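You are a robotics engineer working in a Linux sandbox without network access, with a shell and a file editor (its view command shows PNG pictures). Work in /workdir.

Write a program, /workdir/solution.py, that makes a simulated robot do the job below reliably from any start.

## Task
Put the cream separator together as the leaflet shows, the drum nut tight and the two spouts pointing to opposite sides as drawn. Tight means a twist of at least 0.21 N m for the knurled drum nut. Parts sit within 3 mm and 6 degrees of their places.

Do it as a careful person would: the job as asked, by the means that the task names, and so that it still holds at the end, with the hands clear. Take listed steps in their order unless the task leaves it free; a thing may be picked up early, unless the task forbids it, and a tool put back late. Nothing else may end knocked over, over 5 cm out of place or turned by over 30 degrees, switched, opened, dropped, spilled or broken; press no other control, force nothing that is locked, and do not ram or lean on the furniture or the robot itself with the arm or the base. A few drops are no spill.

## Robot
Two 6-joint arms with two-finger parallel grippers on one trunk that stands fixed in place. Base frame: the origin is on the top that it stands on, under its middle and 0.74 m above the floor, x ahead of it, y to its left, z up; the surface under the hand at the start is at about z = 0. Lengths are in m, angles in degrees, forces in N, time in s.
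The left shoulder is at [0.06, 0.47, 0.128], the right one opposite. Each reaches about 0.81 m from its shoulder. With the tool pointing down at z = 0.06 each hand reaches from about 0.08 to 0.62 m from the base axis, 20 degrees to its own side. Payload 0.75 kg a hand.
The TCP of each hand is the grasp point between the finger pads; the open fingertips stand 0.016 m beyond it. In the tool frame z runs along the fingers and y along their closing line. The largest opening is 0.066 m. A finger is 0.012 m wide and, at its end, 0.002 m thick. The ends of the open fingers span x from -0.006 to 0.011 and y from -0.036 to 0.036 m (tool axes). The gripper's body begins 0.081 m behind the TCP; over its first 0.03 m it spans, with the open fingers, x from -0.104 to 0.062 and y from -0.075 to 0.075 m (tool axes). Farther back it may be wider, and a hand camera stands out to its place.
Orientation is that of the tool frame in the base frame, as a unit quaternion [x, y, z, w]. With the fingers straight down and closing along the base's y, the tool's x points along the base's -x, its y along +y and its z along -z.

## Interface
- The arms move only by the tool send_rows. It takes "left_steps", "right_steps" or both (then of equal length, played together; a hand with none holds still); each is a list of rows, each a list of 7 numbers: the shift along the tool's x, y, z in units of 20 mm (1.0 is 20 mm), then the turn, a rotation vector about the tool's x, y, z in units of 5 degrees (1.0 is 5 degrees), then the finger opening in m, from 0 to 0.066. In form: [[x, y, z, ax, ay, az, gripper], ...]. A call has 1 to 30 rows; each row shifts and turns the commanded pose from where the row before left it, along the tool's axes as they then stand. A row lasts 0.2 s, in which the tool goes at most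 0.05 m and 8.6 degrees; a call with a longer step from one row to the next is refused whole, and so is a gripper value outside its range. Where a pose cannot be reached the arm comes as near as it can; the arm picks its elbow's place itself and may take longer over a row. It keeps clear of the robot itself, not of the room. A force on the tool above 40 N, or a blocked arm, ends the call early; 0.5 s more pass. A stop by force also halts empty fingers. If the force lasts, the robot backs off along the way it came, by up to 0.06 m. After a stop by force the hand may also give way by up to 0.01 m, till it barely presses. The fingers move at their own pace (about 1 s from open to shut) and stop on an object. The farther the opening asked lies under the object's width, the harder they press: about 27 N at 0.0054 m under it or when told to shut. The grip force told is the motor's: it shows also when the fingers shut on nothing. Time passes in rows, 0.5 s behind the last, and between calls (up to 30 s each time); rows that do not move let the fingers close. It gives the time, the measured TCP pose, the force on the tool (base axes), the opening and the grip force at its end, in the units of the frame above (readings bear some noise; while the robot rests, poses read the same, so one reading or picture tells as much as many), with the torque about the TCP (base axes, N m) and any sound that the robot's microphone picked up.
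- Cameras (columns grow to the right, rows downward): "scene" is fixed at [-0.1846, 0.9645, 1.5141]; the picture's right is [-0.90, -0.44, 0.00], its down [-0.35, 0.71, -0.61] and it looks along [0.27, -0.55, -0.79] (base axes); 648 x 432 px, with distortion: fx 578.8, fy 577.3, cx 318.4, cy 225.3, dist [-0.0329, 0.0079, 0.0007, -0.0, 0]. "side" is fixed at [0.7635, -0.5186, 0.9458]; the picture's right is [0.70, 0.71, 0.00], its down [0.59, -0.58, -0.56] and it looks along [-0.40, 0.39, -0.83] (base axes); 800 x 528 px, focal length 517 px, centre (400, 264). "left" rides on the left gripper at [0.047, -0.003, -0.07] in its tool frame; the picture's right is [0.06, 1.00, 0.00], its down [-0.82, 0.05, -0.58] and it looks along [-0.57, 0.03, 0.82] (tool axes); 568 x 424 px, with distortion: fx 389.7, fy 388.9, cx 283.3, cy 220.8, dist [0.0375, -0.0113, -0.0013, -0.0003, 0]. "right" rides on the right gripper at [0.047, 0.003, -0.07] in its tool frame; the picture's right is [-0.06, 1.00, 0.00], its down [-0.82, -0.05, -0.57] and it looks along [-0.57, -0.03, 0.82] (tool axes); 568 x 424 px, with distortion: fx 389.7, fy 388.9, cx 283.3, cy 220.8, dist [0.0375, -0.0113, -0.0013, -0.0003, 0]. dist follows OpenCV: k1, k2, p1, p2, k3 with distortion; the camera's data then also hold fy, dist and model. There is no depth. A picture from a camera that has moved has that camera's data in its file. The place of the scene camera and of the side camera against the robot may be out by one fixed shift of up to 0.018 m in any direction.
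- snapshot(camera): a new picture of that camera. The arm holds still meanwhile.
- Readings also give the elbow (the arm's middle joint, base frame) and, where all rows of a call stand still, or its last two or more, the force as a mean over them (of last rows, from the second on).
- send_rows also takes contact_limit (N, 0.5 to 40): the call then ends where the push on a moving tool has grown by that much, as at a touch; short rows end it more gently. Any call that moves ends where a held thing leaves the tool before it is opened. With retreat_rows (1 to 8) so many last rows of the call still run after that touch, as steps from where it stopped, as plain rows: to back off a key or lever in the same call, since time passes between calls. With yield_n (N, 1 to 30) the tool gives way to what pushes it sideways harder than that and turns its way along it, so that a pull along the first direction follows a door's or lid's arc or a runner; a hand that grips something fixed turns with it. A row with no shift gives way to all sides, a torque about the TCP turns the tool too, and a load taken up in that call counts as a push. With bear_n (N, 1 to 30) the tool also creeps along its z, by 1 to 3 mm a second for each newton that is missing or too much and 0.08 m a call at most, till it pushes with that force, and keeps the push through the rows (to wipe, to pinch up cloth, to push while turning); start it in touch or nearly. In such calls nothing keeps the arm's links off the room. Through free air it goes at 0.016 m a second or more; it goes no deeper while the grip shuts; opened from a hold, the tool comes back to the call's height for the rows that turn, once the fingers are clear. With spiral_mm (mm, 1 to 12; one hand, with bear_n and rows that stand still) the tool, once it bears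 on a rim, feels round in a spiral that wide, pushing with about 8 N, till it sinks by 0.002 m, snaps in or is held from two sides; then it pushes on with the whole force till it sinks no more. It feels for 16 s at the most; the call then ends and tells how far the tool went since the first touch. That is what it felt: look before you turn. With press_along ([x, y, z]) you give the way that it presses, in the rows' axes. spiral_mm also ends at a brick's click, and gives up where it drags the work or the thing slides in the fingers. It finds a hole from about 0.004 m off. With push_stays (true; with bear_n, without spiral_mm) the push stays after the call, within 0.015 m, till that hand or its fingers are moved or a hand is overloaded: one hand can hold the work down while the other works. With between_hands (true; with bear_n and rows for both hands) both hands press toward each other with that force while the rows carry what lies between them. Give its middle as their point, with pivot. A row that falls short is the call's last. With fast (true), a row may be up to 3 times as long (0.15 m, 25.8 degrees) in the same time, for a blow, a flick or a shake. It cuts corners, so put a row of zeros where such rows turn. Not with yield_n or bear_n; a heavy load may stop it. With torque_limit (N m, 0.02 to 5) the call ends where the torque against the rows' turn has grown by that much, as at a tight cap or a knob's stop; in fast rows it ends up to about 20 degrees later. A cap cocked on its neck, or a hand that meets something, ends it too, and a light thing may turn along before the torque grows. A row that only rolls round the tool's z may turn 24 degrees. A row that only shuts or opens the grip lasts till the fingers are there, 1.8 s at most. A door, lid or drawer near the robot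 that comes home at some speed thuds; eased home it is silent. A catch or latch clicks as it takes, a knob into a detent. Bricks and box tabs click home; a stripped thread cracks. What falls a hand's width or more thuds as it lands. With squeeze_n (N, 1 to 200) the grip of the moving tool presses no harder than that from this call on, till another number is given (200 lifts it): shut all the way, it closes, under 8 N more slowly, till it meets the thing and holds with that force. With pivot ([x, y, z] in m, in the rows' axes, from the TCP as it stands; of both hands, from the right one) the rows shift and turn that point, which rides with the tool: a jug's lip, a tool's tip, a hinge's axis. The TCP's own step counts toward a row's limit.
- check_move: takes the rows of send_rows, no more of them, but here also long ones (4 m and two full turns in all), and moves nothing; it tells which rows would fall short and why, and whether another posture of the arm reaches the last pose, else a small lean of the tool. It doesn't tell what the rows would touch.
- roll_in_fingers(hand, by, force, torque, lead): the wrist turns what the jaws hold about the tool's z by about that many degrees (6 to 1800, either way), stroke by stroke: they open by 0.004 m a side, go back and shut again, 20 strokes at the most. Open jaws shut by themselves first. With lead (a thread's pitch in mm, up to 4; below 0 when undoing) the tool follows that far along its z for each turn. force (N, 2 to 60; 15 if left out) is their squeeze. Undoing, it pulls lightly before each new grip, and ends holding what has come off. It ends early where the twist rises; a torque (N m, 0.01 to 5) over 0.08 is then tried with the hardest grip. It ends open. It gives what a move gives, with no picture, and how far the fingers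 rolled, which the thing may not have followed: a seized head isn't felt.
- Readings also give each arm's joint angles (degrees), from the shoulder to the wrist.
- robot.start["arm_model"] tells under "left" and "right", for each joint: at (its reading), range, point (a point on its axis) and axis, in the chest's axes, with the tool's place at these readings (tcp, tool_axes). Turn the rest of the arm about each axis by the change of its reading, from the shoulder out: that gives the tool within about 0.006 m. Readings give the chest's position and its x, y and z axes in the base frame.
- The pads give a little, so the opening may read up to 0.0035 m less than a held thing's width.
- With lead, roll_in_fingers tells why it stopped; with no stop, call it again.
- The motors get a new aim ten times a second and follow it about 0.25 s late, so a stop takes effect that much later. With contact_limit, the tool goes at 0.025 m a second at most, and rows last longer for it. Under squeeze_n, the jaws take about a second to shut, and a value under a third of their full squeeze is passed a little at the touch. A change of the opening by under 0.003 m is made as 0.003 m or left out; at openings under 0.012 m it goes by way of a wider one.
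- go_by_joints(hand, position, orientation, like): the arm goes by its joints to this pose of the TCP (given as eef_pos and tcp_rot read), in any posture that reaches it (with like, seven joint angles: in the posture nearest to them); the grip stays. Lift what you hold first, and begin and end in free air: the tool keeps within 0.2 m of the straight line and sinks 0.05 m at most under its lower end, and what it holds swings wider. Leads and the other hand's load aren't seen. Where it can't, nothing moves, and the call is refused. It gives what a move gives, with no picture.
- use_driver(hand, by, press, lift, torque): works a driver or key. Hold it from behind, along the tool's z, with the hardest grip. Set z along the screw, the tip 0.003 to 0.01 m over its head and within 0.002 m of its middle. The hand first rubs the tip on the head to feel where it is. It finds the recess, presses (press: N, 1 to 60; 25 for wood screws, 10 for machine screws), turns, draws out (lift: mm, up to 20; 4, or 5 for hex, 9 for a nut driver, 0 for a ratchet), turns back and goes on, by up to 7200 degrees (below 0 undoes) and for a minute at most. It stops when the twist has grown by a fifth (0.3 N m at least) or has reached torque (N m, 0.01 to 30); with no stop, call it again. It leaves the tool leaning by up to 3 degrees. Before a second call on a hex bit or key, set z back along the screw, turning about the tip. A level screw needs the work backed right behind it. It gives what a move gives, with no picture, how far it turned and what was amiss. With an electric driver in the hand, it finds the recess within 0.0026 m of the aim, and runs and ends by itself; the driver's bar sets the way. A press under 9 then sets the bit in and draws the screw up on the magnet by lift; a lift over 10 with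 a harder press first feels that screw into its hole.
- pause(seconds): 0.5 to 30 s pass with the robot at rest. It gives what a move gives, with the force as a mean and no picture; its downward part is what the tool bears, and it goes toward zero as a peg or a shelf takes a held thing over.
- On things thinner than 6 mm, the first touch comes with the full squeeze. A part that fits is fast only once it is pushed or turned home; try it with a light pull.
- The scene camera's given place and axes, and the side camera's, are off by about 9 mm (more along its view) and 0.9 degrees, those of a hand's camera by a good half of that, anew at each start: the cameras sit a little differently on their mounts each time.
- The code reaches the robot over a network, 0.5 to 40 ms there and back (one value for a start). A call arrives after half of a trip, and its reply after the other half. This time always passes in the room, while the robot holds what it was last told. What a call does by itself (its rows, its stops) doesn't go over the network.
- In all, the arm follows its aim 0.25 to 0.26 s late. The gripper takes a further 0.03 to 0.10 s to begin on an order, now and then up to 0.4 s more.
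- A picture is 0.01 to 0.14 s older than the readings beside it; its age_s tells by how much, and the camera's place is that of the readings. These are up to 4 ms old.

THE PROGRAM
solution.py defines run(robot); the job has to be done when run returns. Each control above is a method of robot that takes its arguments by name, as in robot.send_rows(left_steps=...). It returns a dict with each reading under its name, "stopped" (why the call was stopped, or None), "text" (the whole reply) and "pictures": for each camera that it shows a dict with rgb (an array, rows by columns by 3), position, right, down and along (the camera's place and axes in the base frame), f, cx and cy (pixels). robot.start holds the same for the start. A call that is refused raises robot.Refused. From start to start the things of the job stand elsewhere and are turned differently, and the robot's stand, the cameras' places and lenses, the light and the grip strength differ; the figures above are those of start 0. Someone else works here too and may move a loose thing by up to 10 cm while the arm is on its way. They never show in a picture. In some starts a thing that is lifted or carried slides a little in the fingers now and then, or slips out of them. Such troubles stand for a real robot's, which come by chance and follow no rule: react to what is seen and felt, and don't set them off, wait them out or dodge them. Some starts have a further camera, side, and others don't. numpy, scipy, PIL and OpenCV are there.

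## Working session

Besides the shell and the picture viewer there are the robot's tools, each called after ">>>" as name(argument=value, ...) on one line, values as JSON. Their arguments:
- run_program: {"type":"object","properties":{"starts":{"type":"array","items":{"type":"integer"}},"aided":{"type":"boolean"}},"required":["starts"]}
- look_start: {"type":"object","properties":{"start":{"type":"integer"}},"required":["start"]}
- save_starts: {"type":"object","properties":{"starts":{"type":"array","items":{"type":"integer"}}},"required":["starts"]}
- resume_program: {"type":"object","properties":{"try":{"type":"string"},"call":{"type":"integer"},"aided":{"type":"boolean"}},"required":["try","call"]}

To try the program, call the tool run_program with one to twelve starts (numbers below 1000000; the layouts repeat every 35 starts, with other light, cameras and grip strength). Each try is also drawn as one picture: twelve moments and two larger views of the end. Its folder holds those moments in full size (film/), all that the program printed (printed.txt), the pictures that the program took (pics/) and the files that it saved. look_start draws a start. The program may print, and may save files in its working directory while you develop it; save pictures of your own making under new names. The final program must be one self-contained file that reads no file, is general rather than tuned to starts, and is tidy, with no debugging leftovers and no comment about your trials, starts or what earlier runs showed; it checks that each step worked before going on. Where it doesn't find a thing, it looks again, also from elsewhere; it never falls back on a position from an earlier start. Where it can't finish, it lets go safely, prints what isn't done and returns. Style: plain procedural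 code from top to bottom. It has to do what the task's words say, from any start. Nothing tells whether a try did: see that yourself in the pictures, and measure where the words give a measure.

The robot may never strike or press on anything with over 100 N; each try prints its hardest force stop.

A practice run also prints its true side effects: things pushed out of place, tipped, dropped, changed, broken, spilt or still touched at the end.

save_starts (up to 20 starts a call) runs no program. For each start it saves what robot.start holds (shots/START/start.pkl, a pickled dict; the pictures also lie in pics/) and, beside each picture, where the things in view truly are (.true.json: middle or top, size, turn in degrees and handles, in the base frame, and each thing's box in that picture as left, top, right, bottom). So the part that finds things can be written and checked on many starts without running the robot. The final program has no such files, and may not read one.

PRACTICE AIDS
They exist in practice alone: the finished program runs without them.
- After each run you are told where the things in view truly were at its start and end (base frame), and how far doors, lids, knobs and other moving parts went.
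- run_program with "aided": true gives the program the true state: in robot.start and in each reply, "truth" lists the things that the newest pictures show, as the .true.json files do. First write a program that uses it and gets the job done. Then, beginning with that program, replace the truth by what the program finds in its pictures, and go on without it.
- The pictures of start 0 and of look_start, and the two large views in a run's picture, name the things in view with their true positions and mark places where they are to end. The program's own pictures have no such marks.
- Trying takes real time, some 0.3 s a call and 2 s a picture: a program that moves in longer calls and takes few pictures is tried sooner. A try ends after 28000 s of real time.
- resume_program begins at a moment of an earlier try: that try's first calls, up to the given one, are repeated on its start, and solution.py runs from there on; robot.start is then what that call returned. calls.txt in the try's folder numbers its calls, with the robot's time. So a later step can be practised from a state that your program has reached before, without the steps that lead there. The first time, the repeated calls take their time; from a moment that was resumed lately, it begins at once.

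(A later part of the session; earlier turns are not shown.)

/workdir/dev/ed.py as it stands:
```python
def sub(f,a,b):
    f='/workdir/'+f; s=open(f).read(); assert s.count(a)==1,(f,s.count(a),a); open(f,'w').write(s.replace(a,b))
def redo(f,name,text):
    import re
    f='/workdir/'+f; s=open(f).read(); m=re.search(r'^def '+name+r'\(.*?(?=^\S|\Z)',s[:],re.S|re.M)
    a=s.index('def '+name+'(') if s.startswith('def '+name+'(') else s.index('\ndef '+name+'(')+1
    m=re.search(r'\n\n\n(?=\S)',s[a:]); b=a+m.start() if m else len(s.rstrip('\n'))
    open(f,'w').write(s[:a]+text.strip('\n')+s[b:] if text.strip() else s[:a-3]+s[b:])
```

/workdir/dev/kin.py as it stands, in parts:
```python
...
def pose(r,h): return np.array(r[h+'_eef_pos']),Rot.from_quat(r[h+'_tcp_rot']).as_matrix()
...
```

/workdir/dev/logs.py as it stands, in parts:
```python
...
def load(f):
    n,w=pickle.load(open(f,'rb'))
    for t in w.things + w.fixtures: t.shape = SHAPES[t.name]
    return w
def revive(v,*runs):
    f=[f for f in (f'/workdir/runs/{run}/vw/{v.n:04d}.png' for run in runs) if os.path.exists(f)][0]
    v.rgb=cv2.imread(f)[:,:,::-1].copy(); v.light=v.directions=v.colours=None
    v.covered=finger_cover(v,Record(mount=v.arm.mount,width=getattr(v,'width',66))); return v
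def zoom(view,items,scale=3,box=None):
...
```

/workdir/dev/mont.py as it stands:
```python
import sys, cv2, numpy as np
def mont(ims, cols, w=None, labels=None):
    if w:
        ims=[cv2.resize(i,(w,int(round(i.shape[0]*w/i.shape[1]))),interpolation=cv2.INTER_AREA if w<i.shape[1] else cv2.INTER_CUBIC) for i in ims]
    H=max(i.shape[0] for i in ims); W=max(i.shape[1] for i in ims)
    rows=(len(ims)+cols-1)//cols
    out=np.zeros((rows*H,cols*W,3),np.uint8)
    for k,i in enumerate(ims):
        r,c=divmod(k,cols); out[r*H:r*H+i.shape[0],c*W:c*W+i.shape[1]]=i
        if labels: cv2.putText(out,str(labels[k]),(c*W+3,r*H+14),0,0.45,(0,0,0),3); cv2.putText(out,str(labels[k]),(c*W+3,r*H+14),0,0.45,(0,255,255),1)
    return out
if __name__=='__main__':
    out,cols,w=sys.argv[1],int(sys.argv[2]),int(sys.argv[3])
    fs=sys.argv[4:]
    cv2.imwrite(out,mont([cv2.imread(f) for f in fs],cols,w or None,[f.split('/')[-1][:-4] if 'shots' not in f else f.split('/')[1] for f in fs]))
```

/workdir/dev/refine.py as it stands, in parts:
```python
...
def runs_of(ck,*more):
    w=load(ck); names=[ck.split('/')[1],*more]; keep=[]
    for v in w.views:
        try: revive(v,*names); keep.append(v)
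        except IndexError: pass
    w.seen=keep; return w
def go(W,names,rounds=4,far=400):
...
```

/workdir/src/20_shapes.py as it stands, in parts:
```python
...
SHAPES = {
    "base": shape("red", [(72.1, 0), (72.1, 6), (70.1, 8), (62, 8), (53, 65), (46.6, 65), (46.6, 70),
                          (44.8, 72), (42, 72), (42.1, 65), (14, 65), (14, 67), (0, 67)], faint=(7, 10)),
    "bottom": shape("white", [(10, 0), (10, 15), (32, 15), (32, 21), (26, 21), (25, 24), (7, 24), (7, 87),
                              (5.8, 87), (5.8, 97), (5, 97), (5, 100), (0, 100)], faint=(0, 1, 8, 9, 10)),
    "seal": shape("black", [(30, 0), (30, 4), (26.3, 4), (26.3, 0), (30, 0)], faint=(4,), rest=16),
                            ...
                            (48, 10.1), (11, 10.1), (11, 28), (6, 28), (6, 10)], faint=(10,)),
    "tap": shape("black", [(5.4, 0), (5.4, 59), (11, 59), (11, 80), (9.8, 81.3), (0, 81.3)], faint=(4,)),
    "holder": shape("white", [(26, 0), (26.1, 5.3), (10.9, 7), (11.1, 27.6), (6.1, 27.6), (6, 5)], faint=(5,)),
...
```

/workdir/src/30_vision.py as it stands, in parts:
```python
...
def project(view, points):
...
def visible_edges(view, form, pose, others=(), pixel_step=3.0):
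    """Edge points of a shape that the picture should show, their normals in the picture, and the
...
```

View /workdir/dev/v/m.png

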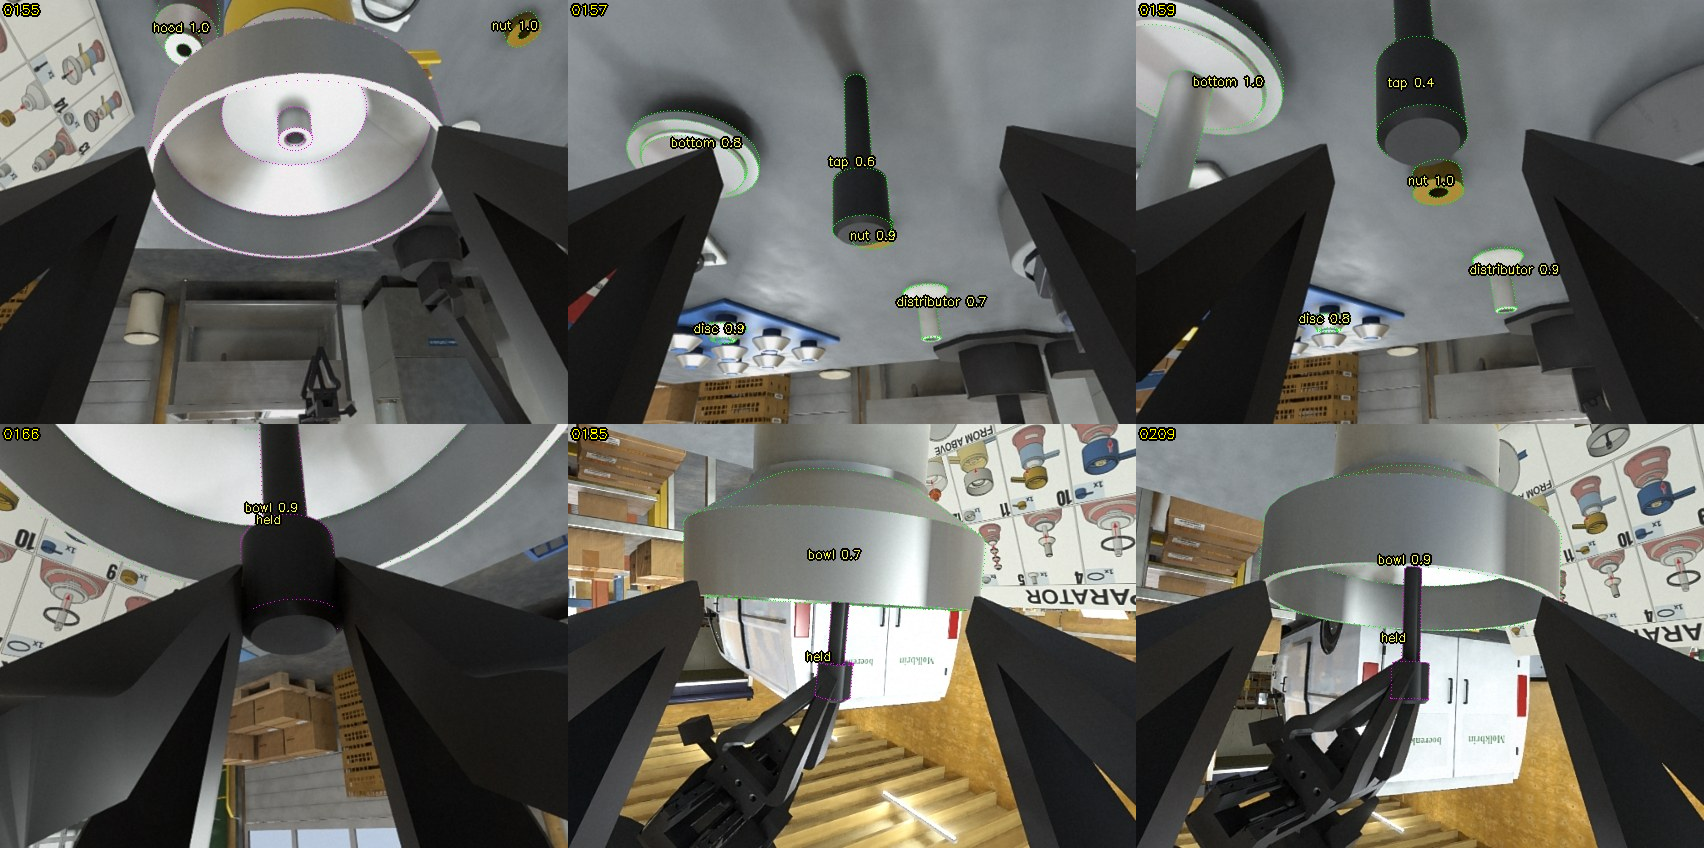

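```bash
cd /workdir/runs && python ../dev/mont.py ../dev/v/m.png 3 568 019_start5/ov/{0061,0063,0072}.jpg 019_start6/ov/{0049,0051,0057}.jpg
```

```text
(no output)
```

View /workdir/dev/v/m.png

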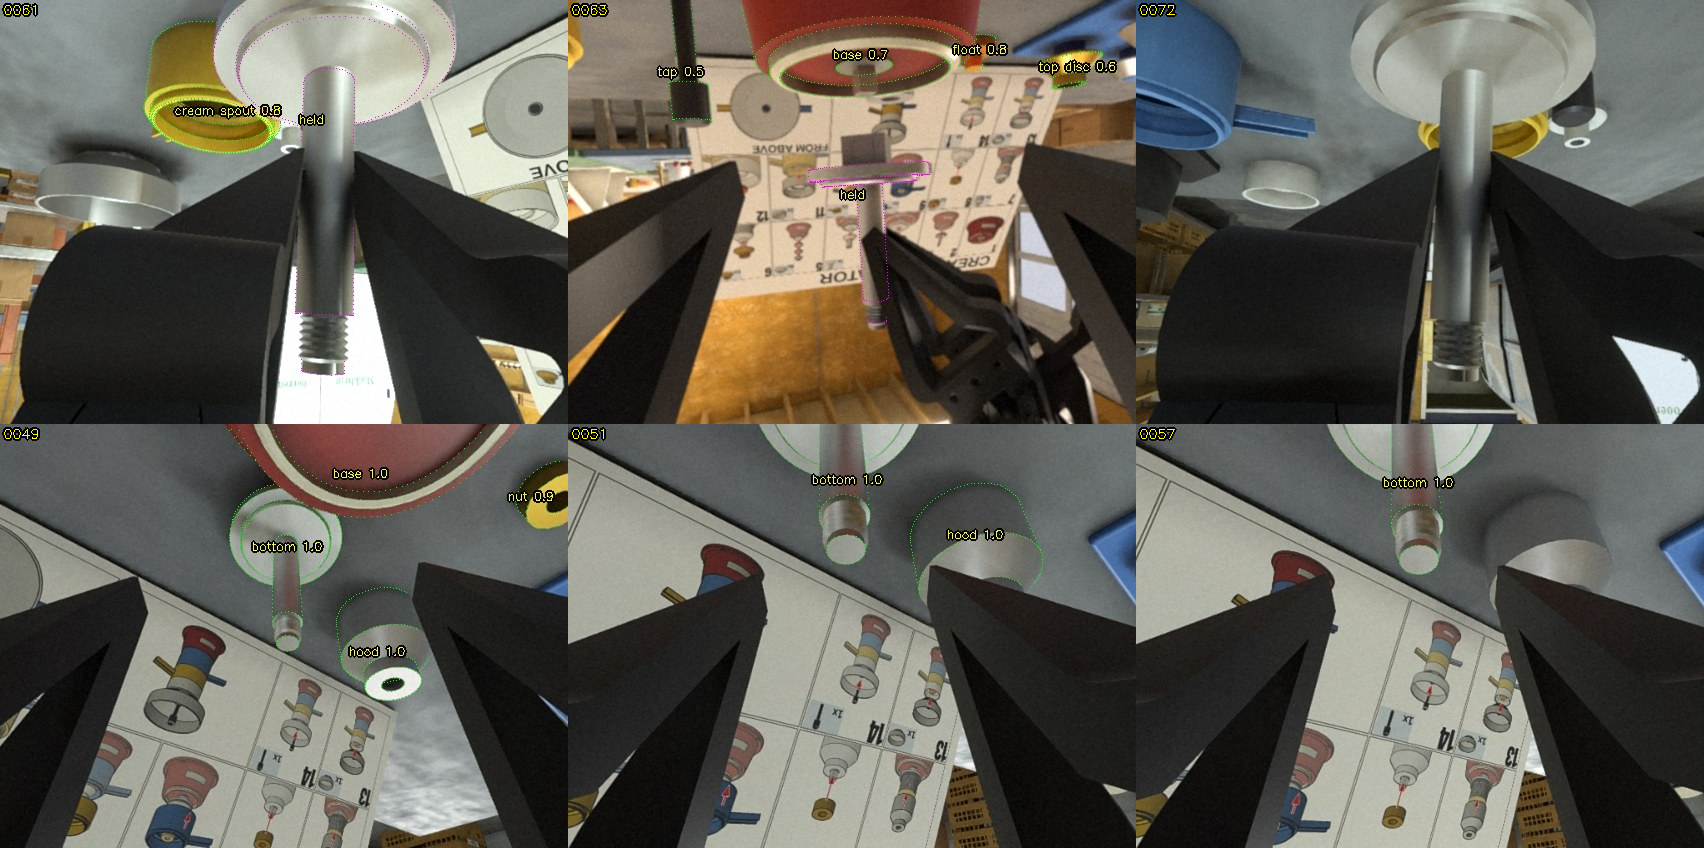

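```bash
cd /workdir/runs && grep -E 'PLAN|SEAT|held|state|MISHAP|reply|pushed' 019_start3/notes.txt | sed -E 's/ F \[.*//; s/yaw [-0-9.]+ //; s/\{.rows.: [0-9], //; s/ cpu .*//; s/ +/ /g' | cut -c1-150
```

```text
49 97 PLAN bottom [397. 129. 0.] ('left', 'tilt', 14, 'pick', -60, 'place', -52, 'cost', 1.8)
61 119 held left q 0.74 share 0.61 change [-0.1 -0.2 -0.27] [ 0.15 0.04 -0.05] fit-hold [-0.06 0.08 0.05] lean [ 0.11 -0.09] w 12.9
63 123 held right q 0.73 share 1.00 change [-0.37 0.25 -0.1 ] [-0.06 -0.01 -0.05] fit-hold [-0.22 0.34 -0.11] lean [ 0.03 -0.08] w 12.9
69 138 state lower [16. 7.7] [0.04 0.55 8.32] lean [0.08 0.31]
70 140 state lower [8.3 6.3] [0.01 0.45 3.73] lean [0.08 0.4 ]
71 141 state lower [2. 5.2] [ 0.5 -0.47 0.08] lean [-0.03 0.27]
75 147 SEAT bottom True 67 [-0.04 -0.03 67.15] lean [-0.02 -0.14] mate [0. 0.]
75 147 PLAN seal [284. 95. 16.] ('left', 'tilt', 49, 'pick', -120, 'place', -72, 'cost', 12.7)
87 171 held left q 0.87 share 0.52 change [-3.79 -0.16 -3.53] [ 4.96 0.58 -5.35] fit-hold [ 0.08 1.18 -0.14] lean [7.79 1.58] w 3.5
95 187 SEAT seal True 88 [-0.46 0.02 88.23] lean [ 0.09 -0.19] mate [-0.06 0.05]
95 187 PLAN distributor [153. 55. 0.] ('left', 'tilt', 21, 'pick', -75, 'place', -52, 'cost', 5.7)
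105 204 held left q 0.80 share 0.68 change [-1.23 0.25 -0.98] [-0.27 -0.37 0.15] fit-hold [-0.34 0.68 0.03] lean [-0.46 0.14] w 19.2
108 210 state lower [79. 9.1] [ 0.08 0.62 72.25] lean [-0.11 0.07]
109 212 state lower [69.9 7.2] [ 0.31 0.43 62.64] lean [-0.01 -0.08]
110 213 state lower [62.6 4.1] [ 0.21 0.51 57.89] lean [-0.05 0. ]
111 217 state lower [58.5 51.9] [ 0.72 -0.26 8.24] lean [ 0.01 -0.04]
112 218 state lower [6.6 9.7] [ 1.19 -0.39 0.26] lean [-0.09 0.17]
116 223 SEAT distributor True 91 [-0.03 0.55 91.31] lean [-0.11 0.17] mate [0.03 0.02]
116 223 PLAN disc [230. 335. 21.] ('left', 'tilt', 14, 'pick', -60, 'place', -52, 'cost', 2.4)
126 240 held left q 0.74 share 0.91 change [-1.81 0.22 -0.74] [ 2.06 2.13 -0.49] fit-hold [-0.36 0.13 0.09] lean [ 2.75 -0.24] w 50.0
128 241 held left q 0.74 share 0.91 change [ 0.36 -0.11 -0.04] [ 0.19 -0.06 0.02] fit-hold [-0.72 -0.18 0.38] lean [0.11 0.25] w 50.0
135 256 state lower [40. 5.5] [ 1.42 -0.58 35.55] lean [-0.01 0.12]
136 258 state press 'bear_n': 2} [ 1.87 -0.86 25.65] lean [0. 0.07]
137 259 state lower [25.6 6.1] [ 0.66 -0.8 20.86] lean [0.06 0.07]
138 261 state lower [19.5 11.4] [ 1. -1.34 8.94] lean [0.08 0.11]
143 266 SEAT disc True 95.7 [ 0.4 0.16 95.3 ] lean [-0.28 0.46] mate [-0.43 0.79]
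143 266 PLAN disc [256. 411. 21.] ('left', 'tilt', 14, 'pick', 15, 'place', -52, 'cost', 2.5)
153 285 held left q 0.71 share 0.92 change [-1. -0.05 -0.43] [-0.17 -0.05 0.02] fit-hold [ 0. 0.35 -0.59] lean [-0.58 0.31] w 49.6
156 292 state lower [37.4 7.5] [ 0.45 0.07 28.56] lean [ 0.03 -0.14]
157 294 state lower [29.9 5.2] [ 0.32 0.42 23.04] lean [ 0.07 -0.2 ]
158 295 state lower [24.7 6.1] [ 0.18 0.51 17.74] lean [ 0.02 -0.15]
159 297 state lower [18.6 8.2] [0.32 0.35 8.76] lean [ 0.09 -0.2 ]
163 301 SEAT disc True 98.3 [ 0.08 -0.44 98.51] lean [-0.52 0.41] mate [-0.57 0.8 ]
163 301 PLAN disc [281. 487. 21.] ('left', 'tilt', 14, 'pick', -15, 'place', -62, 'cost', 2.3)
174 323 held left q 0.77 share 0.92 change [-0.78 -0.19 -0.41] [ 0.08 0.97 -0.02] fit-hold [ 0.35 0.31 -0.64] lean [ 0.06 -0.74] w 50.2
178 332 state lower [34.8 9.1] [ 0.73 -0.85 26.33] lean [0.16 0.17]
179 333 state lower [25.7 5.5] [ 0.84 -0.33 20.43] lean [0.14 0.16]
180 335 state lower [20.2 6.1] [ 0.99 0.27 15.6 ] lean [0.14 0.15]
181 336 state lower [14. 6.1] [ 1.39 -0.27 9.83] lean [0.03 0.29]
185 340 SEAT disc True 100.9 [ 0.34 -0.23 102.07] lean [-0.46 0.39] mate [-0.58 0.81]
185 340 PLAN disc [307. 309. 21.] ('left', 'tilt', 14, 'pick', -60, 'place', -52, 'cost', 2.7)
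194 356 held left q 0.72 share 0.93 change [-1.41 0.05 -0.33] [-0.19 0.83 -0. ] fit-hold [ 0.11 0.29 -0.22] lean [ 0.34 -1.02] w 50.2
200 369 state lower [32.2 6.9] [ 0.78 -0.54 26.28] lean [-0.03 0.2 ]
201 370 state lower [25.3 8.1] [ 0.86 -0.74 17.98] lean [-0.06 0.25]
202 372 state lower [17.2 8.5] [ 0.59 -0.06 9.68] lean [0.01 0.25]
206 376 SEAT disc True 103.5 [ -0.11 0.49 105.72] lean [-0.4 0.64] mate [-0.43 0.76]
206 376 PLAN disc [333. 385. 21.] ('left', 'tilt', 14, 'pick', 15, 'place', -52, 'cost', 2.8)
215 392 held left q 0.73 share 0.90 change [-1.51 0.25 -0.56] [-0.1 0.38 0.02] fit-hold [-0.23 0.45 0.35] lean [ 0.06 -0.03] w 49.5
218 399 state lower [29.6 7.8] [ 0.78 0.08 22.99] lean [-0.13 0.06]
219 401 state lower [21.8 7.4] [ 0.92 -0.27 14.19] lean [-0.09 0.03]
220 402 state lower [14.4 4.7] [ 1.32 -0.45 10.39] lean [-0.14 0.05]
224 406 SEAT disc True 106.1 [ 0.46 0.29 109.22] lean [-0.42 0.46] mate [-0.5 0.76]
224 406 PLAN disc [358. 462. 21.] ('left', 'tilt', 14, 'pick', -15, 'place', -52, 'cost', 2.8)
234 426 held left q 0.78 share 0.90 change [-1.74 0.56 0.27] [-0.62 6.56 0.27] fit-hold [-0.22 0.37 0.26] lean [ 3.08 -5.41] w 50.0
236 427 held left q 0.76 share 0.90 change [ 0.15 0.02 -0.28] [ 0.59 -0.19 1.58] fit-hold [-0.19 0.22 0.18] lean [-0.17 0.44] w 50.0
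241 439 state lower [27. 8.4] [ 0.37 -0.41 19.11] lean [-0.12 0.24]
242 440 state lower [18.6 6.1] [-0.32 -0.65 12.49] lean [-0.02 0.14]
243 441 state lower [12.5 3. ] [-0.35 -0.4 10.71] lean [-0.05 0.15]
247 446 SEAT disc True 108.7 [ 0.18 -0.13 113.36] lean [-0.06 0.37] mate [-0.56 0.78]
247 446 NOT SEATED, going on
247 446 PLAN disc [409. 360. 21.] ('left', 'tilt', 14, 'pick', -60, 'place', -52, 'cost', 2.8)
257 464 held left q 0.73 share 0.92 change [-0.32 0.64 -0.3 ] [-1.95 0.37 0.49] fit-hold [ 0.03 -0.72 0.38] lean [-1.39 -1.46] w 50.0
259 465 held left q 0.72 share 0.91 change [ 0.01 -0.18 -0.5 ] [-0.24 0.17 -0.02] fit-hold [-0.33 -0.05 0.63] lean [-0.02 -0.21] w 50.0
266 480 state lower [24.4 5.9] [ 0.34 0. 17.58] lean [-0.04 -0.01]
267 482 state lower [18.5 8.1] [ 0.21 0.26 10.92] lean [ 0.06 -0.03]
271 486 SEAT disc True 111.3 [ -0.12 0.2 115.89] lean [-0.45 0.37] mate [-0.6 0.75]
271 486 NOT SEATED, going on
271 486 PLAN disc [434. 437. 21.] ('left', 'tilt', 14, 'pick', -15, 'place', -52, 'cost', 2.3)
282 508 held left q 0.71 share 0.91 change [-1.72 0.49 -0.79] [-1.17 -0.02 0.27] fit-hold [-0.53 0.37 1.22] lean [-1. -0.73] w 50.0
288 521 state lower [21.8 6.1] [ 0.72 -0.36 16.52] lean [0.18 0.1 ]
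289 522 state lower [15.7 7. ] [1.66 0.35 9.31] lean [0.12 0.17]
293 527 SEAT disc False 113.9 [ -0.64 0.93 113.9 ] lean [0. 0.] mate [-0.67 0.75]
293 527 NOT SEATED, going on
293 527 PLAN top disc [384. 284. 21.] ('left', 'tilt', 21, 'pick', -30, 'place', -52, 'cost', 4.3)
303 544 held left q 0.85 share 0.77 change [ 0.36 0.2 -1.12] [-0.02 0.07 -0.05] fit-hold [-0.22 0.64 0.08] lean [ 0.34 -0.03] w 26.1
306 550 state lower [19.5 8.4] [-0.01 -0.67 10.83] lean [ 0.11 -0.05]
307 552 state lower [11.1 5.3] [ 1.32 -1.42 6.89] lean [-0.18 0.27]
308 553 state lower [5.7 8.4] [ 2.38 -3.04 6.86] lean [-0.82 1.12]
309 555 state press 'bear_n': 2} [ 0.16 -0.21 6.73] lean [-0.15 0.42]
310 572 state press 'bear_n': 5, 'spiral_mm': 3} [ 0.6 -0.67 5.1 ] lean [-0.29 0.5 ]
310 572 MISHAP the top disc does not go in
314 578 held left q 0.85 share 0.76 change [-0.48 -0.28 -2.18] [ 0.41 0.83 -0.04] fit-hold [-0.05 -0.16 -0.33] lean [ 0.74 -0.26] w 26.1
316 582 held right q 0.58 share 1.00 change [ 0.03 -0.08 0.39] [ 0.21 -0.34 0.32] fit-hold [ 0.64 -0.73 -0.44] lean [0.66 0.07] w 26.1
322 597 state lower [19.5 7.7] [ 0.36 -0.29 12.93] lean [0.2 0.05]
323 598 state lower [11.8 7.4] [ 1. -1.29 7.02] lean [0.02 0.28]
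324 600 state lower [4.4 8.5] [ 1.57 -1.85 6.94] lean [-0.63 1.07]
325 601 state press 'bear_n': 2} [0.08 0.32 7.1 ] lean [-0.2 0.5]
326 619 state press 'bear_n': 5, 'spiral_mm': 3} [2.24 0.28 7.2 ] lean [0.11 0.78]
326 619 MISHAP the top disc does not go in
330 624 held left q 0.85 share 0.77 change [-1.28 2.11 0.26] [ 0.19 0.7 -0.12] fit-hold [-0.22 0.12 0.04] lean [ 0.47 -0.55] w 26.2
332 628 held right q 0.58 share 1.00 change [-0.52 0.01 0.36] [ 0.88 -0.48 1.32] fit-hold [-1.03 -1.91 0.3 ] lean [0.4 0.05] w 26.2
336 639 state lower [19.5 6.1] [ 0.21 -0.15 14.05] lean [-0.08 -0. ]
337 640 state lower [13.4 8.6] [ 0.85 -0.71 7.04] lean [-0.1 0.03]
338 642 state lower [4.9 8.5] [ 1.67 -2.28 6.61] lean [-0.69 0.92]
339 643 state press 'bear_n': 2} [ 0.24 -0.17 6.42] lean [-0.26 0.39]
340 661 state press 'bear_n': 5, 'spiral_mm': 3} [-0.2 1.39 6.48] lean [-0.02 0.44]
340 661 MISHAP the top disc does not go in
```

```bash
cd /workdir/runs && python ../dev/mont.py ../dev/v/m.png 3 568 019_start8/ov/{0122,0138}.jpg 019_start9/ov/0136.jpg 019_start10/ov/{0149,0088,0068}.jpg; for k in 8 10; do python - <<E
import json,glob
for f in glob.glob('/workdir/shots/$k/*scene*.true.json')+glob.glob('/workdir/shots/$k/pics/*scene*.true.json'):
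    j=json.load(open(f)); 
    for t in (j if isinstance(j,list) else j.get('things',j)):
        if 'spout' in str(t): print($k,t)
E
done; python - <<E
import json
L=json.load(open('/workdir/dev/layouts.json')); print(L.keys())
E
```

```text
8 {'name': 'skim milk spout', 'centre': [0.32, -0.273, 0.034], 'size': [0.167, 0.102, 0.067], 'yaw': -90.0, 'tilt': 0, 'foot_top_z': [0.0, 0.067], 'box': [229, 212, 290, 268]}
8 {'name': 'cream spout', 'centre': [0.451, -0.266, 0.027], 'size': [0.167, 0.102, 0.053], 'yaw': -97.0, 'tilt': 0, 'foot_top_z': [0.0, 0.053], 'box': [272, 240, 338, 298]}
10 {'name': 'skim milk spout', 'centre': [0.223, -0.331, 0.034], 'size': [0.167, 0.102, 0.067], 'yaw': -90.0, 'tilt': 0, 'foot_top_z': [0.0, 0.067], 'box': [201, 216, 267, 262]}
10 {'name': 'cream spout', 'centre': [0.351, -0.226, 0.027], 'size': [0.167, 0.102, 0.053], 'yaw': -96.0, 'tilt': 0, 'foot_top_z': [0.0, 0.053], 'box': [265, 233, 332, 277]}
dict_keys(['13', '16', '18', '25', '30', '0'])
```

View /workdir/dev/v/m.png

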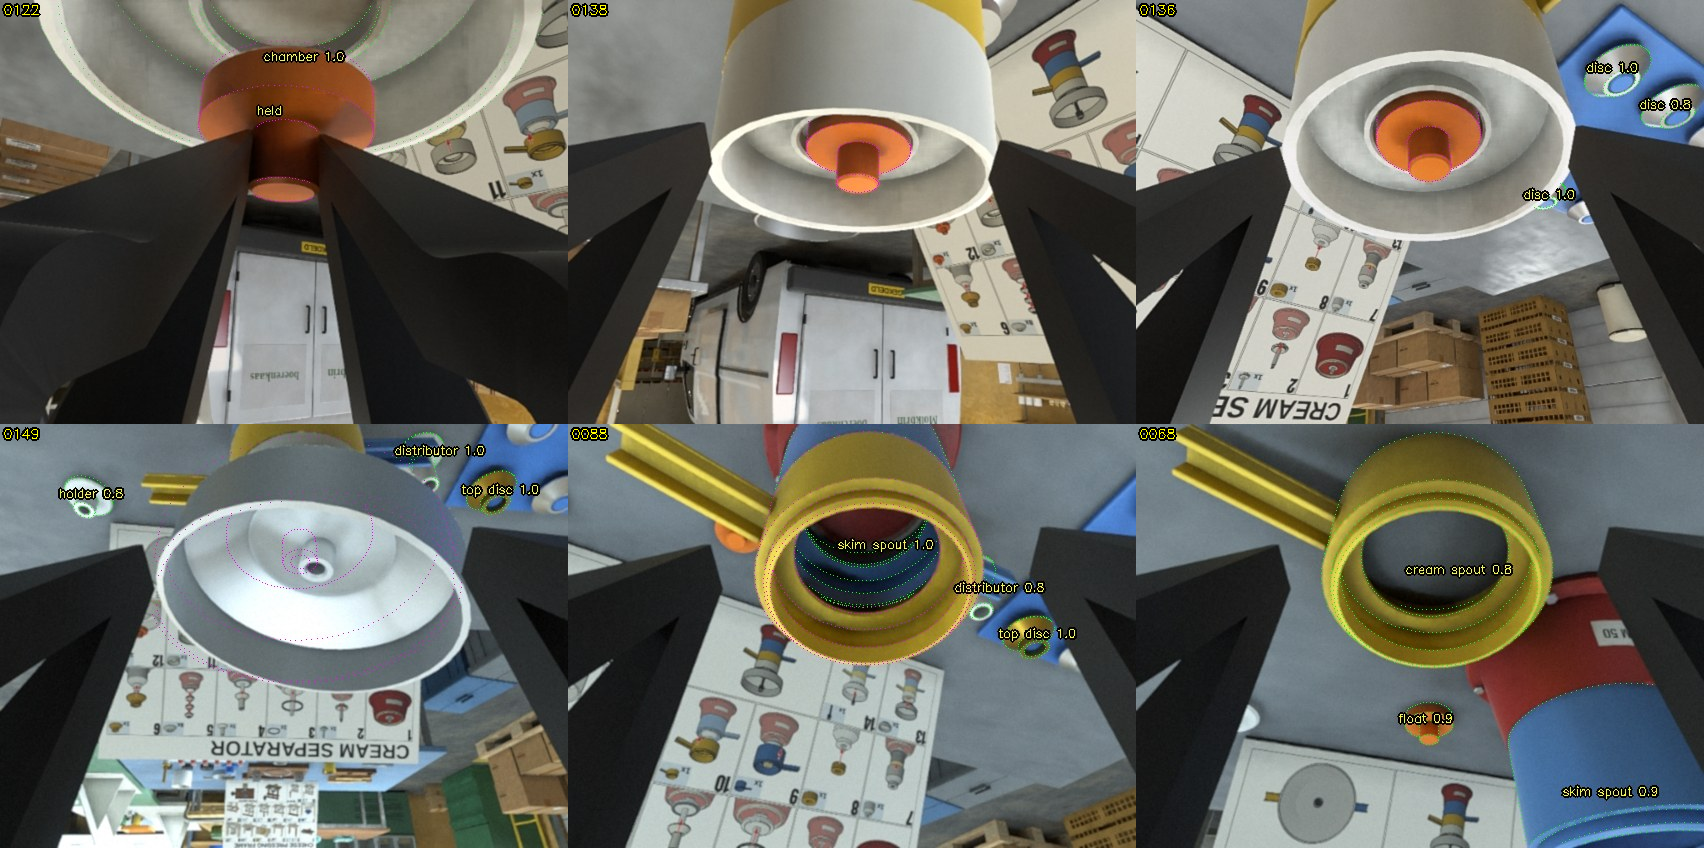

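```bash
cd /workdir && ls shots/0 shots/0/pics 2>/dev/null | head -20; python - <<'E'
import json,glob,numpy as np
for k in range(35):
    T={}
    for f in glob.glob(f'/workdir/shots/{k}/**/*.true.json',recursive=True):
        j=json.load(open(f))
        for t in (j if isinstance(j,list) else j.get('things',j)):
            T.setdefault(t['name'],[]); 
            if t['centre'] not in T[t['name']]: T[t['name']].append(t['centre'])
    if k==0: print(T.keys())
    b=[v for n,v in T.items() if 'base' in n or 'housing' in n or 'drive' in n]
    print(k,b, end=' | ')
E
cat dev/refine.py; grep -h SURVEY runs/01[6-9]*/notes.txt | grep -o 'base \[[^]]*\]'
```

```text
shots/0:
pics
start.pkl

shots/0/pics:
000_left.json
000_left.png
000_left.true.json
000_right.json
000_right.png
000_right.true.json
000_scene.json
000_scene.png
000_scene.true.json
000_side.json
000_side.png
000_side.true.json
dict_keys(['drum bottom', 'drum seal', 'milk distributor', 'cone disc', 'brass top disc', 'drum hood', 'skim milk spout', 'cream spout', 'float chamber'])
0 [] | 1 [] | 2 [] | 3 [] | 4 [] | 5 [] | 6 [] | 7 [] | 8 [] | 9 [] | 10 [] | 11 [] | 12 [] | 13 [] | 14 [] | 15 [] | 16 [] | 17 [] | 18 [] | 19 [] | 20 [] | 21 [] | 22 [] | 23 [] | 24 [] | 25 [] | 26 [] | 27 [] | 28 [] | 29 [] | 30 [] | 31 [] | 32 [] | 33 [] | 34 [] | import sys; sys.path.insert(0,'/workdir/dev')
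from shapes import *
import logs
def runs_of(ck,*more):
    w=load(ck); names=[ck.split('/')[1],*more]; keep=[]
    for v in w.views:
        try: revive(v,*names); keep.append(v)
        except IndexError: pass
    w.seen=keep; return w
def go(W,names,rounds=4,far=400):
    start={n:f.profile.copy() for n,f in SHAPES.items()}
    for it in range(rounds):
        for name in names:
            obs=[(v,v.pose@s.pose if s.thing.state=='seated' and name!='base' else s.thing.pose,[s2.thing for s2 in v.sightings if s2 is not s]) for w in W for v in w.seen for s in v.sightings if s.thing.name==name and length(s.pose[:3,3])<far and s.trust>.4 and (s.thing.state!='seated' or name=='base')]
            for k in range(2): refine(obs,name,start[name],1.6 if it<1 else 1.1,report=it==rounds-1 and k==1)
        for w in W:
            for v in w.seen:
                old=v.sightings; v.sightings=[]
                for s in old:
                    fit=fit_pose(v,s.thing.shape,v.pose@s.pose,[s2.thing for s2 in old if s2 is not s],LOOSE_FIT)
                    if fit and (s.thing.state!='seated' or s.thing.name=='base'): add_sighting(v,s.thing,fit)
            calibrate(w,3)
        print('trust',np.percentile([s.trust for w in W for v in w.views for s in v.sightings],[5,25,50,75]))
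if __name__=='__main__':
    W=[runs_of(f) for f in sys.argv[1:]]
    go(W,[n for n in SHAPES if n not in('peg','seal stand','arm foot','pole','leaflet')])
base [410. -22.]
base [408. -73.]
base [409. -20.]
base [408. -73.]
base [411. -75.]
base [411. -71.]
base [412. -74.]
base [408.  31.]
base [414. -67.]
base [409. -70.]
base [415. -66.]
base [411. -75.]
base [414. -71.]
base [411. -70.]
```

```bash
cd /workdir && cat dev/shapes.py | head -80; python - <<'E'
import sys; sys.path.insert(0,'/workdir/dev')
from logs import *
import glob
w=load(glob.glob('runs/019_start9/ck/*_end.pkl')[0])
ims=[]
for n in (157,159,166):
    v=revive([v for v in w.views if v.n==n][0],'019_start9')
    if n==166: pose=v.pose@v.held[1]
    else: pose=v.pose@[s for s in v.sightings if s.thing.name=='tap'][0].pose
    px=project(v,visible_edges(v,SHAPES['tap'],pose)[0])
    c=px.mean(0)
    box={157:(230,60,350,260),159:(225,0,345,200),166:(225,40,350,245)}[n]
    im=zoom(v,[(px[::2],(0,255,0))],5,box); im=(255*(im/255.)**0.7).astype(np.uint8); ims.append(cv2.resize(im,(600,1000)))
cv2.imwrite('dev/v/m.png',np.hstack(ims))
E
```

```text
from logs import *
def build(f,nmax=38):
    L=pickle.load(open(f+'/log.pkl','rb')); w=Record(arms={h:make_arm(h) for h in HANDS},things=[],views=[])
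    r0=L[0]['r']
    for h in HANDS:
        p=picture(f'{f}/pics/000_{h}.png'); NOM={'left':frame([47.4,-3.1,-70.5],turn(np.array([-28.1,-26.45,83.6])*DEG)),'right':frame([47.4,2.7,-70.2],turn(np.array([-26.93,-28.6,90.2])*DEG))}
        t=make_view(p).told@invert(NOM[h]); q=unchain(h,t)*JOINT_SIGNS[h]/DEG
        find_mount(w.arms[h],p,{h+'_eef_pos':t[:3,3]/1000,h+'_tcp_rot':Rotation.from_matrix(t[:3,:3]).as_quat(),h+'_joint angles':np.insert(q,2,0)})
    V=[]
    for p in [p for p in sorted(glob.glob(f+'/pics/*.png')) if '/000_' not in p][:nmax]:
        h=p[:-4].split('_')[-1]; v=hand_view(w.arms[h],picture(p)); v.n=p; V.append(v)
    first=[v for v in V if length(pixels_on_level(v,v.centre[None],40)[0][:2]-[410,-10])<100]; base=None
    for v in first:
        v.pose=camera_pose(v)[0]; w.views.append(v); fit=sight_base(v)
        if fit:
            if base is None: base=make_thing('base',upright(fit.pose,SHAPES['base'])); base.hits=5; w.things.append(base)
            add_sighting(v,base,fit); calibrate(w,3)
    for v in first+[v for v in V if not any(v is u for u in first)]:
        if not any(v is u for u in first): v.pose=camera_pose(v)[0]; w.views.append(v)
        sight_known(w,v); calibrate(w)
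        sight_new(w,v,[n for n in SHAPES if n!='base' and sum(t.name==n and t.hits>1.5 for t in present(w))<(8 if n=='disc' else 1)]); calibrate(w)
        v.directions=v.colours=None
    for t in w.things:
        if t.hits<1.1: t.state='gone'
    return w
def labelled(form,eye,spacing):
    P,T,I=[],[],[]; reach,bearing=length(eye[:2]),np.arctan2(eye[1],eye[0])
    for i,(r,z) in enumerate(form.profile):
        if r>0:
            n=int(np.clip(2*np.pi*r/spacing,10,120)); a=bearing+(np.arange(n)+.5)*2*np.pi/n
            P.append(np.c_[r*np.cos(a),r*np.sin(a),np.full(n,z)]); T.append(np.c_[-np.sin(a),np.cos(a),0*a]); I.append(np.tile([i,0.],(n,1)))
    for i,((r0,z0),(r1,z1)) in enumerate(zip(form.profile,form.profile[1:])):
        if z1-z0>2.5:
            c=(r0+(r1-r0)*(eye[2]-z0)/(z1-z0))/reach
            for a in bearing+np.array([-1,1])*np.arccos(c) if abs(c)<1 else ():
                s=np.array([np.cos(a),np.sin(a),0]); A,B=r0*s+z0*Z,r1*s+z1*Z; n=int(np.clip(length(np.cross(B-A,unit(eye-A)))/spacing,1,60)); t=(np.arange(n)+.5)/n
                P.append(A+(B-A)*t[:,None]); T.append(np.tile(unit(B-A),(n,1))); I.append(np.c_[np.full(n,i),t])
    P,T,I=map(np.vstack,(P,T,I)); k=~hidden_by(form.profile,P,eye); return P[k],T[k],I[k]
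def refine(obs,name,start,width=1.2,free=0.0,report=False):
    """obs: (view,pose,others)"""
    form=SHAPES[name]; n=len(form.profile); H=np.zeros((2*n,2*n)); g=np.zeros(2*n); hit=np.zeros((n,3))
    for v,pose,others in obs:
        eye=v.pose[:3,3]; far=length(carry(pose,Z*form.height/2)-eye); P,T,I=labelled(form,local(pose,eye),3*far/390); Wp=carry(pose,P); px=project(v,Wp)
        k=in_sight(v,px); k[k]=unhidden(Wp[k],eye,others)
        if k.sum()<30: continue
        P,T,I,Wp,px=P[k],T[k],I[k],Wp[k],px[k]; nr=unit(project(v,Wp+.1*T@pose[:3,:3].T)-px)[:,::-1]*[1,-1]
        off,st=find_edges(v,px,nr,width); wt=2*np.clip((st-2)/8,0,1)/(1+(off/.7/width)**2)**2
        sh=np.einsum('ni,nij->nj',nr,pixel_motion(v,Wp)); dr=(sh*(unit(P*[1,1,0])@pose[:3,:3].T)).sum(1); dz=sh@pose[:3,2]
        J=np.zeros((len(P),2*n+2)); i=I[:,0].astype(int); t=I[:,1]; a=np.arange(len(P))
        J[a,2*i]=dr*(1-t); J[a,2*i+1]=dz*(1-t); J[a,2*i+2]=dr*t; J[a,2*i+3]=dz*t; J=J[:,:2*n]
        A=np.c_[sh,np.cross(Wp-pose[:3,3],sh)]; S=np.linalg.inv(A.T@(A*wt[:,None])+np.linalg.inv(spread(.15+free,(.1+free)*DEG))); B=J.T@(A*wt[:,None])
        H+=J.T@(J*wt[:,None])-B@S@B.T; g+=J.T@(wt*off)-B@S@(A.T@(wt*off))
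        ring=t==0; np.add.at(hit,i[ring],np.c_[np.ones(ring.sum()),((abs(off)<.8)&(st>3))[ring],st[ring]])
    pw=np.full(2*n,4.); pw[1::2][start[:,1]==0]=1e6; pw[0::2][start[:,0]==0]=1e6
    d=np.linalg.solve(H+np.diag(pw),g+pw*(start-form.profile).ravel()); form.profile+=d.reshape(-1,2)
    if report: print(name,len(obs),' '.join(f'({r:.2f},{z:.2f})[{h[0]:.0f}:{h[1]/max(h[0],1):.2f},{h[2]/max(h[0],1):.0f}]' for (r,z),h in zip(form.profile,hit)))
if __name__=='__main__':
    W=[build(f) for f in sorted(glob.glob('runs/006_start*'))+sorted(glob.glob('runs/008_start[123]*'))]
    start={n:f.profile.copy() for n,f in SHAPES.items()}
    for it in range(5):
        for name in SHAPES:
            obs=[(v,s.thing.pose,present(w,s.thing)) for w in W for v in w.views for s in v.sightings if s.thing.name==name and s.thing.state=='standing' and length(s.pose[:3,3])<420]
            for k in range(2): refine(obs,name,start[name],2 if it<2 else 1.2,report=it==4 and k==1)
        for w in W:
            for v in w.views:
                old=v.sightings; v.sightings=[]
                for s in old:
                    if s.thing.state!='standing': continue
                    fit=fit_pose(v,s.thing.shape,s.thing.pose,present(w,s.thing),LOOSE_FIT)
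                    if fit: add_sighting(v,s.thing,fit)
            calibrate(w,3)
        print('trust',np.percentile([s.trust for w in W for v in w.views for s in v.sightings],[5,25,50,75]))
    pickle.dump([[(v.arm.hand,v.q,v.pose,[(s.thing.name,id(s.thing),s.thing.pose,s.pose,s.weight) for s in v.sightings]) for v in w.views] for w in W],open('dev/fac.pkl','wb'))
    for w in W: print([a.errors/np.where(ERROR_SIZES<.1,DEG,1) for a in w.arms.values()][1])
```

View /workdir/dev/v/m.png

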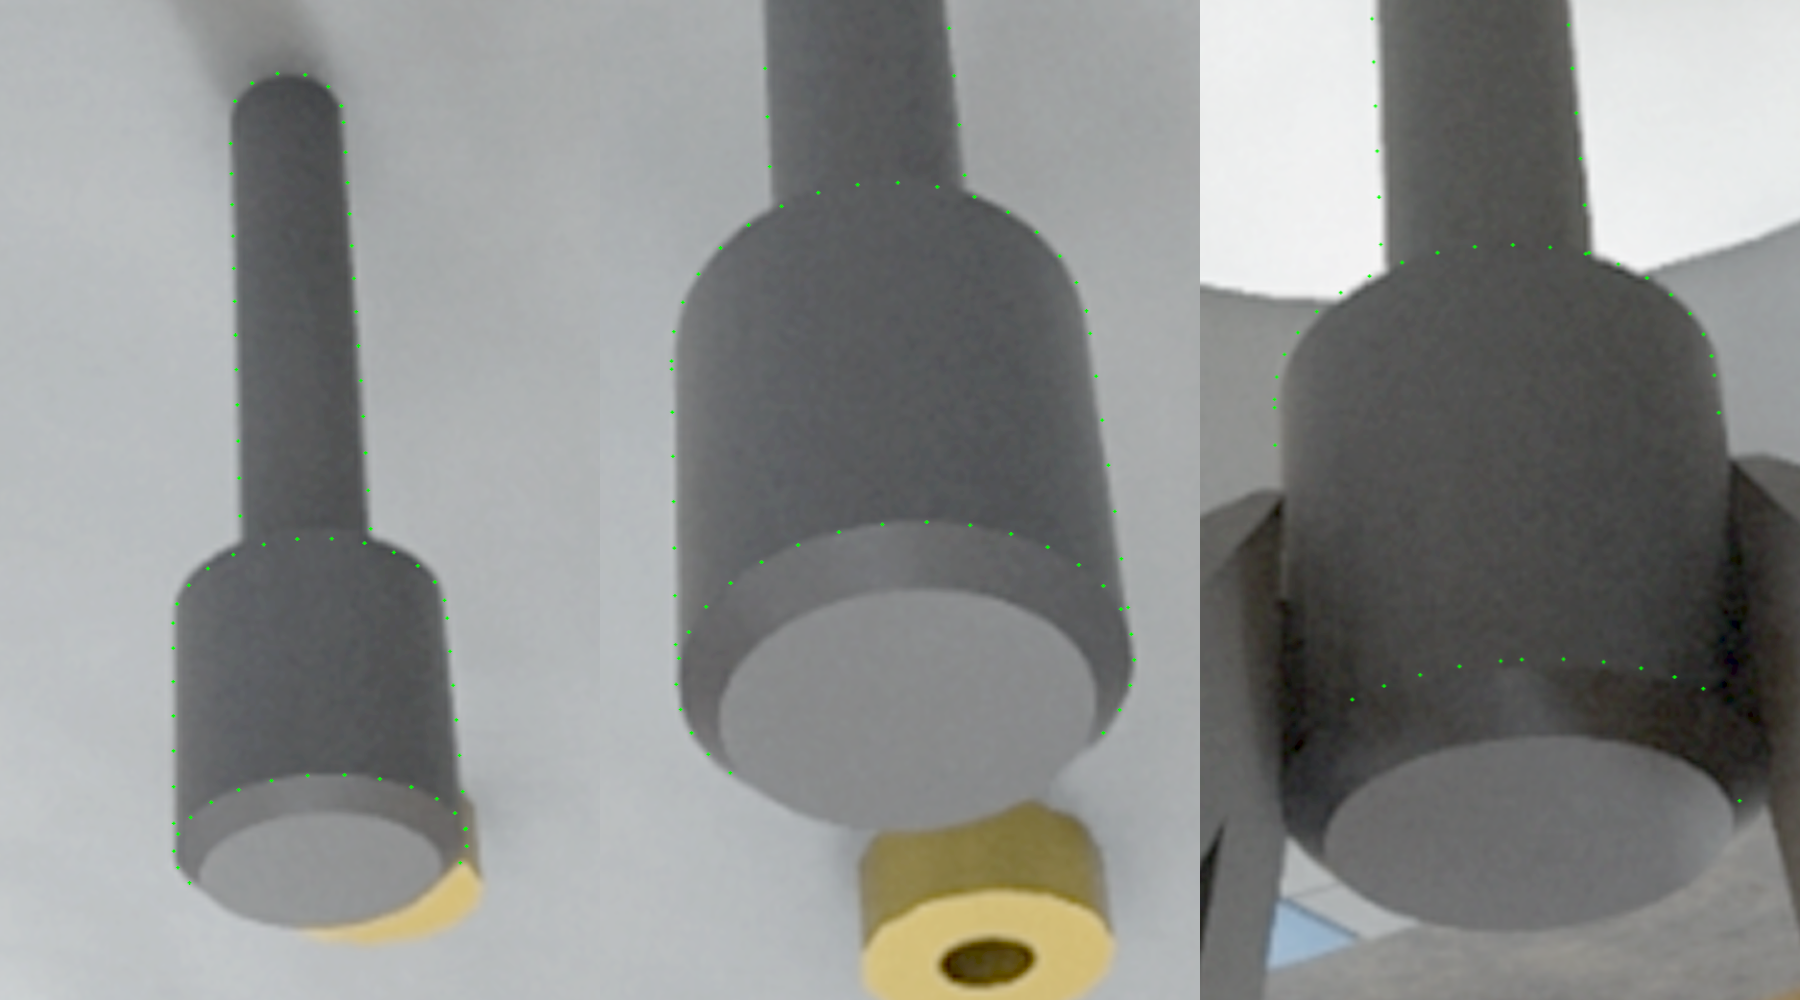

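```bash
cd /workdir && python - <<'E'
import sys; sys.path.insert(0,'/workdir/dev')
from ed import *
sub('src/20_shapes.py','[(5.4, 0), (5.4, 59), (11, 59), (11, 80), (9.8, 81.3), (0, 81.3)], faint=(4,))','[(5.5, 0), (5.5, 58), (11, 58), (11, 80), (9, 83), (0, 83)])')
E
cat > /tmp/r1.py <<'E'
import sys; sys.path.insert(0,'/workdir/dev')
from refine import *
W=[runs_of(glob.glob(f'runs/019_start{k}/ck/*_end.pkl')[0]) for k in (8,9,10,5,6)]
go(W,['tap','float','bowl','chamber','hood','nut','cream spout','skim spout'],3,420)
E
time python /tmp/r1.py
```

```text
trust [0.77 0.9  0.95 0.98]
trust [0.77 0.91 0.96 0.98]
tap 20 (5.42,0.00)[108:0.74,14] (5.59,57.99)[0:0.00,0] (11.03,59.48)[324:0.81,16] (11.08,81.73)[561:0.81,12] (9.04,83.82)[584:0.83,10] (0.00,83.00)[0:0.00,0]
float 32 (19.54,0.00)[674:0.57,10] (20.02,9.80)[1665:0.99,20] (7.99,9.75)[388:0.86,13] (8.02,22.91)[812:0.75,13] (0.00,22.90)[0:0.00,0]
bowl 12 (45.69,0.00)[59:0.27,12] (45.92,8.90)[0:0.00,0] (85.94,35.08)[332:0.89,10] (85.88,72.20)[925:0.98,19] (82.34,72.13)[946:0.93,16] (82.33,35.11)[568:0.97,20] (47.91,10.17)[890:0.78,8] (11.00,10.04)[136:0.81,7] (11.00,28.10)[284:0.91,8] (6.07,26.31)[167:0.72,17] (5.66,9.80)[11:0.91,17]
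chamber 18 (50.90,0.00)[558:0.81,11] (50.98,38.19)[1546:0.99,23] (46.91,36.68)[1545:0.95,11] (47.05,11.81)[954:0.68,7] (24.13,11.28)[428:0.67,10] (24.50,19.19)[1146:1.00,15] (21.47,18.15)[1118:0.85,11] (21.53,11.88)[637:0.67,10] (0.00,12.00)[0:0.00,0]
hood 40 (31.12,-0.00)[1105:0.50,5] (31.08,36.95)[1993:0.85,14] (18.03,52.03)[837:0.90,17] (18.01,62.07)[1542:0.95,20] (7.41,62.06)[630:0.98,29] (9.28,58.02)[182:0.27,23]
nut 22 (16.17,-0.00)[350:0.92,13] (15.96,13.98)[725:1.00,21] (6.32,13.96)[294:1.00,31] (6.30,-0.00)[57:0.42,15]
cream spout 20 (51.02,-0.00)[795:0.65,8] (51.01,45.94)[1332:0.96,17] (46.62,45.38)[658:0.74,14] (46.52,51.60)[1275:0.72,13] (45.07,53.37)[1564:0.65,15] (43.41,52.97)[1531:0.98,21] (43.57,41.89)[840:0.88,11] (47.00,41.00)[0:0.00,0] (47.14,24.53)[703:0.60,7] (35.99,22.08)[958:0.75,19] (36.40,21.53)[270:0.83,19]
skim spout 14 (51.03,0.00)[767:0.46,5] (50.99,60.00)[1033:0.94,12] (46.47,58.63)[419:0.62,12] (46.48,65.96)[1079:0.58,9] (45.08,67.51)[1070:0.68,8] (43.40,67.18)[1067:0.97,19] (43.71,55.64)[673:0.82,10] (47.00,55.00)[0:0.00,0] (47.26,38.29)[534:0.45,4] (35.95,38.83)[1043:0.87,14] (36.59,35.07)[564:0.50,15]
trust [0.77 0.91 0.96 0.98]
real	0m14.718s
user	0m14.381s
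sys	0m0.503s
```

```bash
cd /workdir && python - <<'E'
import sys; sys.path.insert(0,'/workdir/dev')
from logs import *
import glob
ims=[]
for run,n,box in (('019_start9',155,(255,95,335,165)),('019_start9',138,None),('019_start9',136,(215,70,375,210))):
    im=cv2.imread(f'runs/{run}/vw/{n:04d}.png')
    if box is None: box=(205,90,365,230)
    ims.append(cv2.resize(im[box[1]:box[3],box[0]:box[2]],(640,560),interpolation=cv2.INTER_CUBIC))
cv2.imwrite('dev/v/m.png',np.hstack(ims))
E
```

```text
(no output)
```

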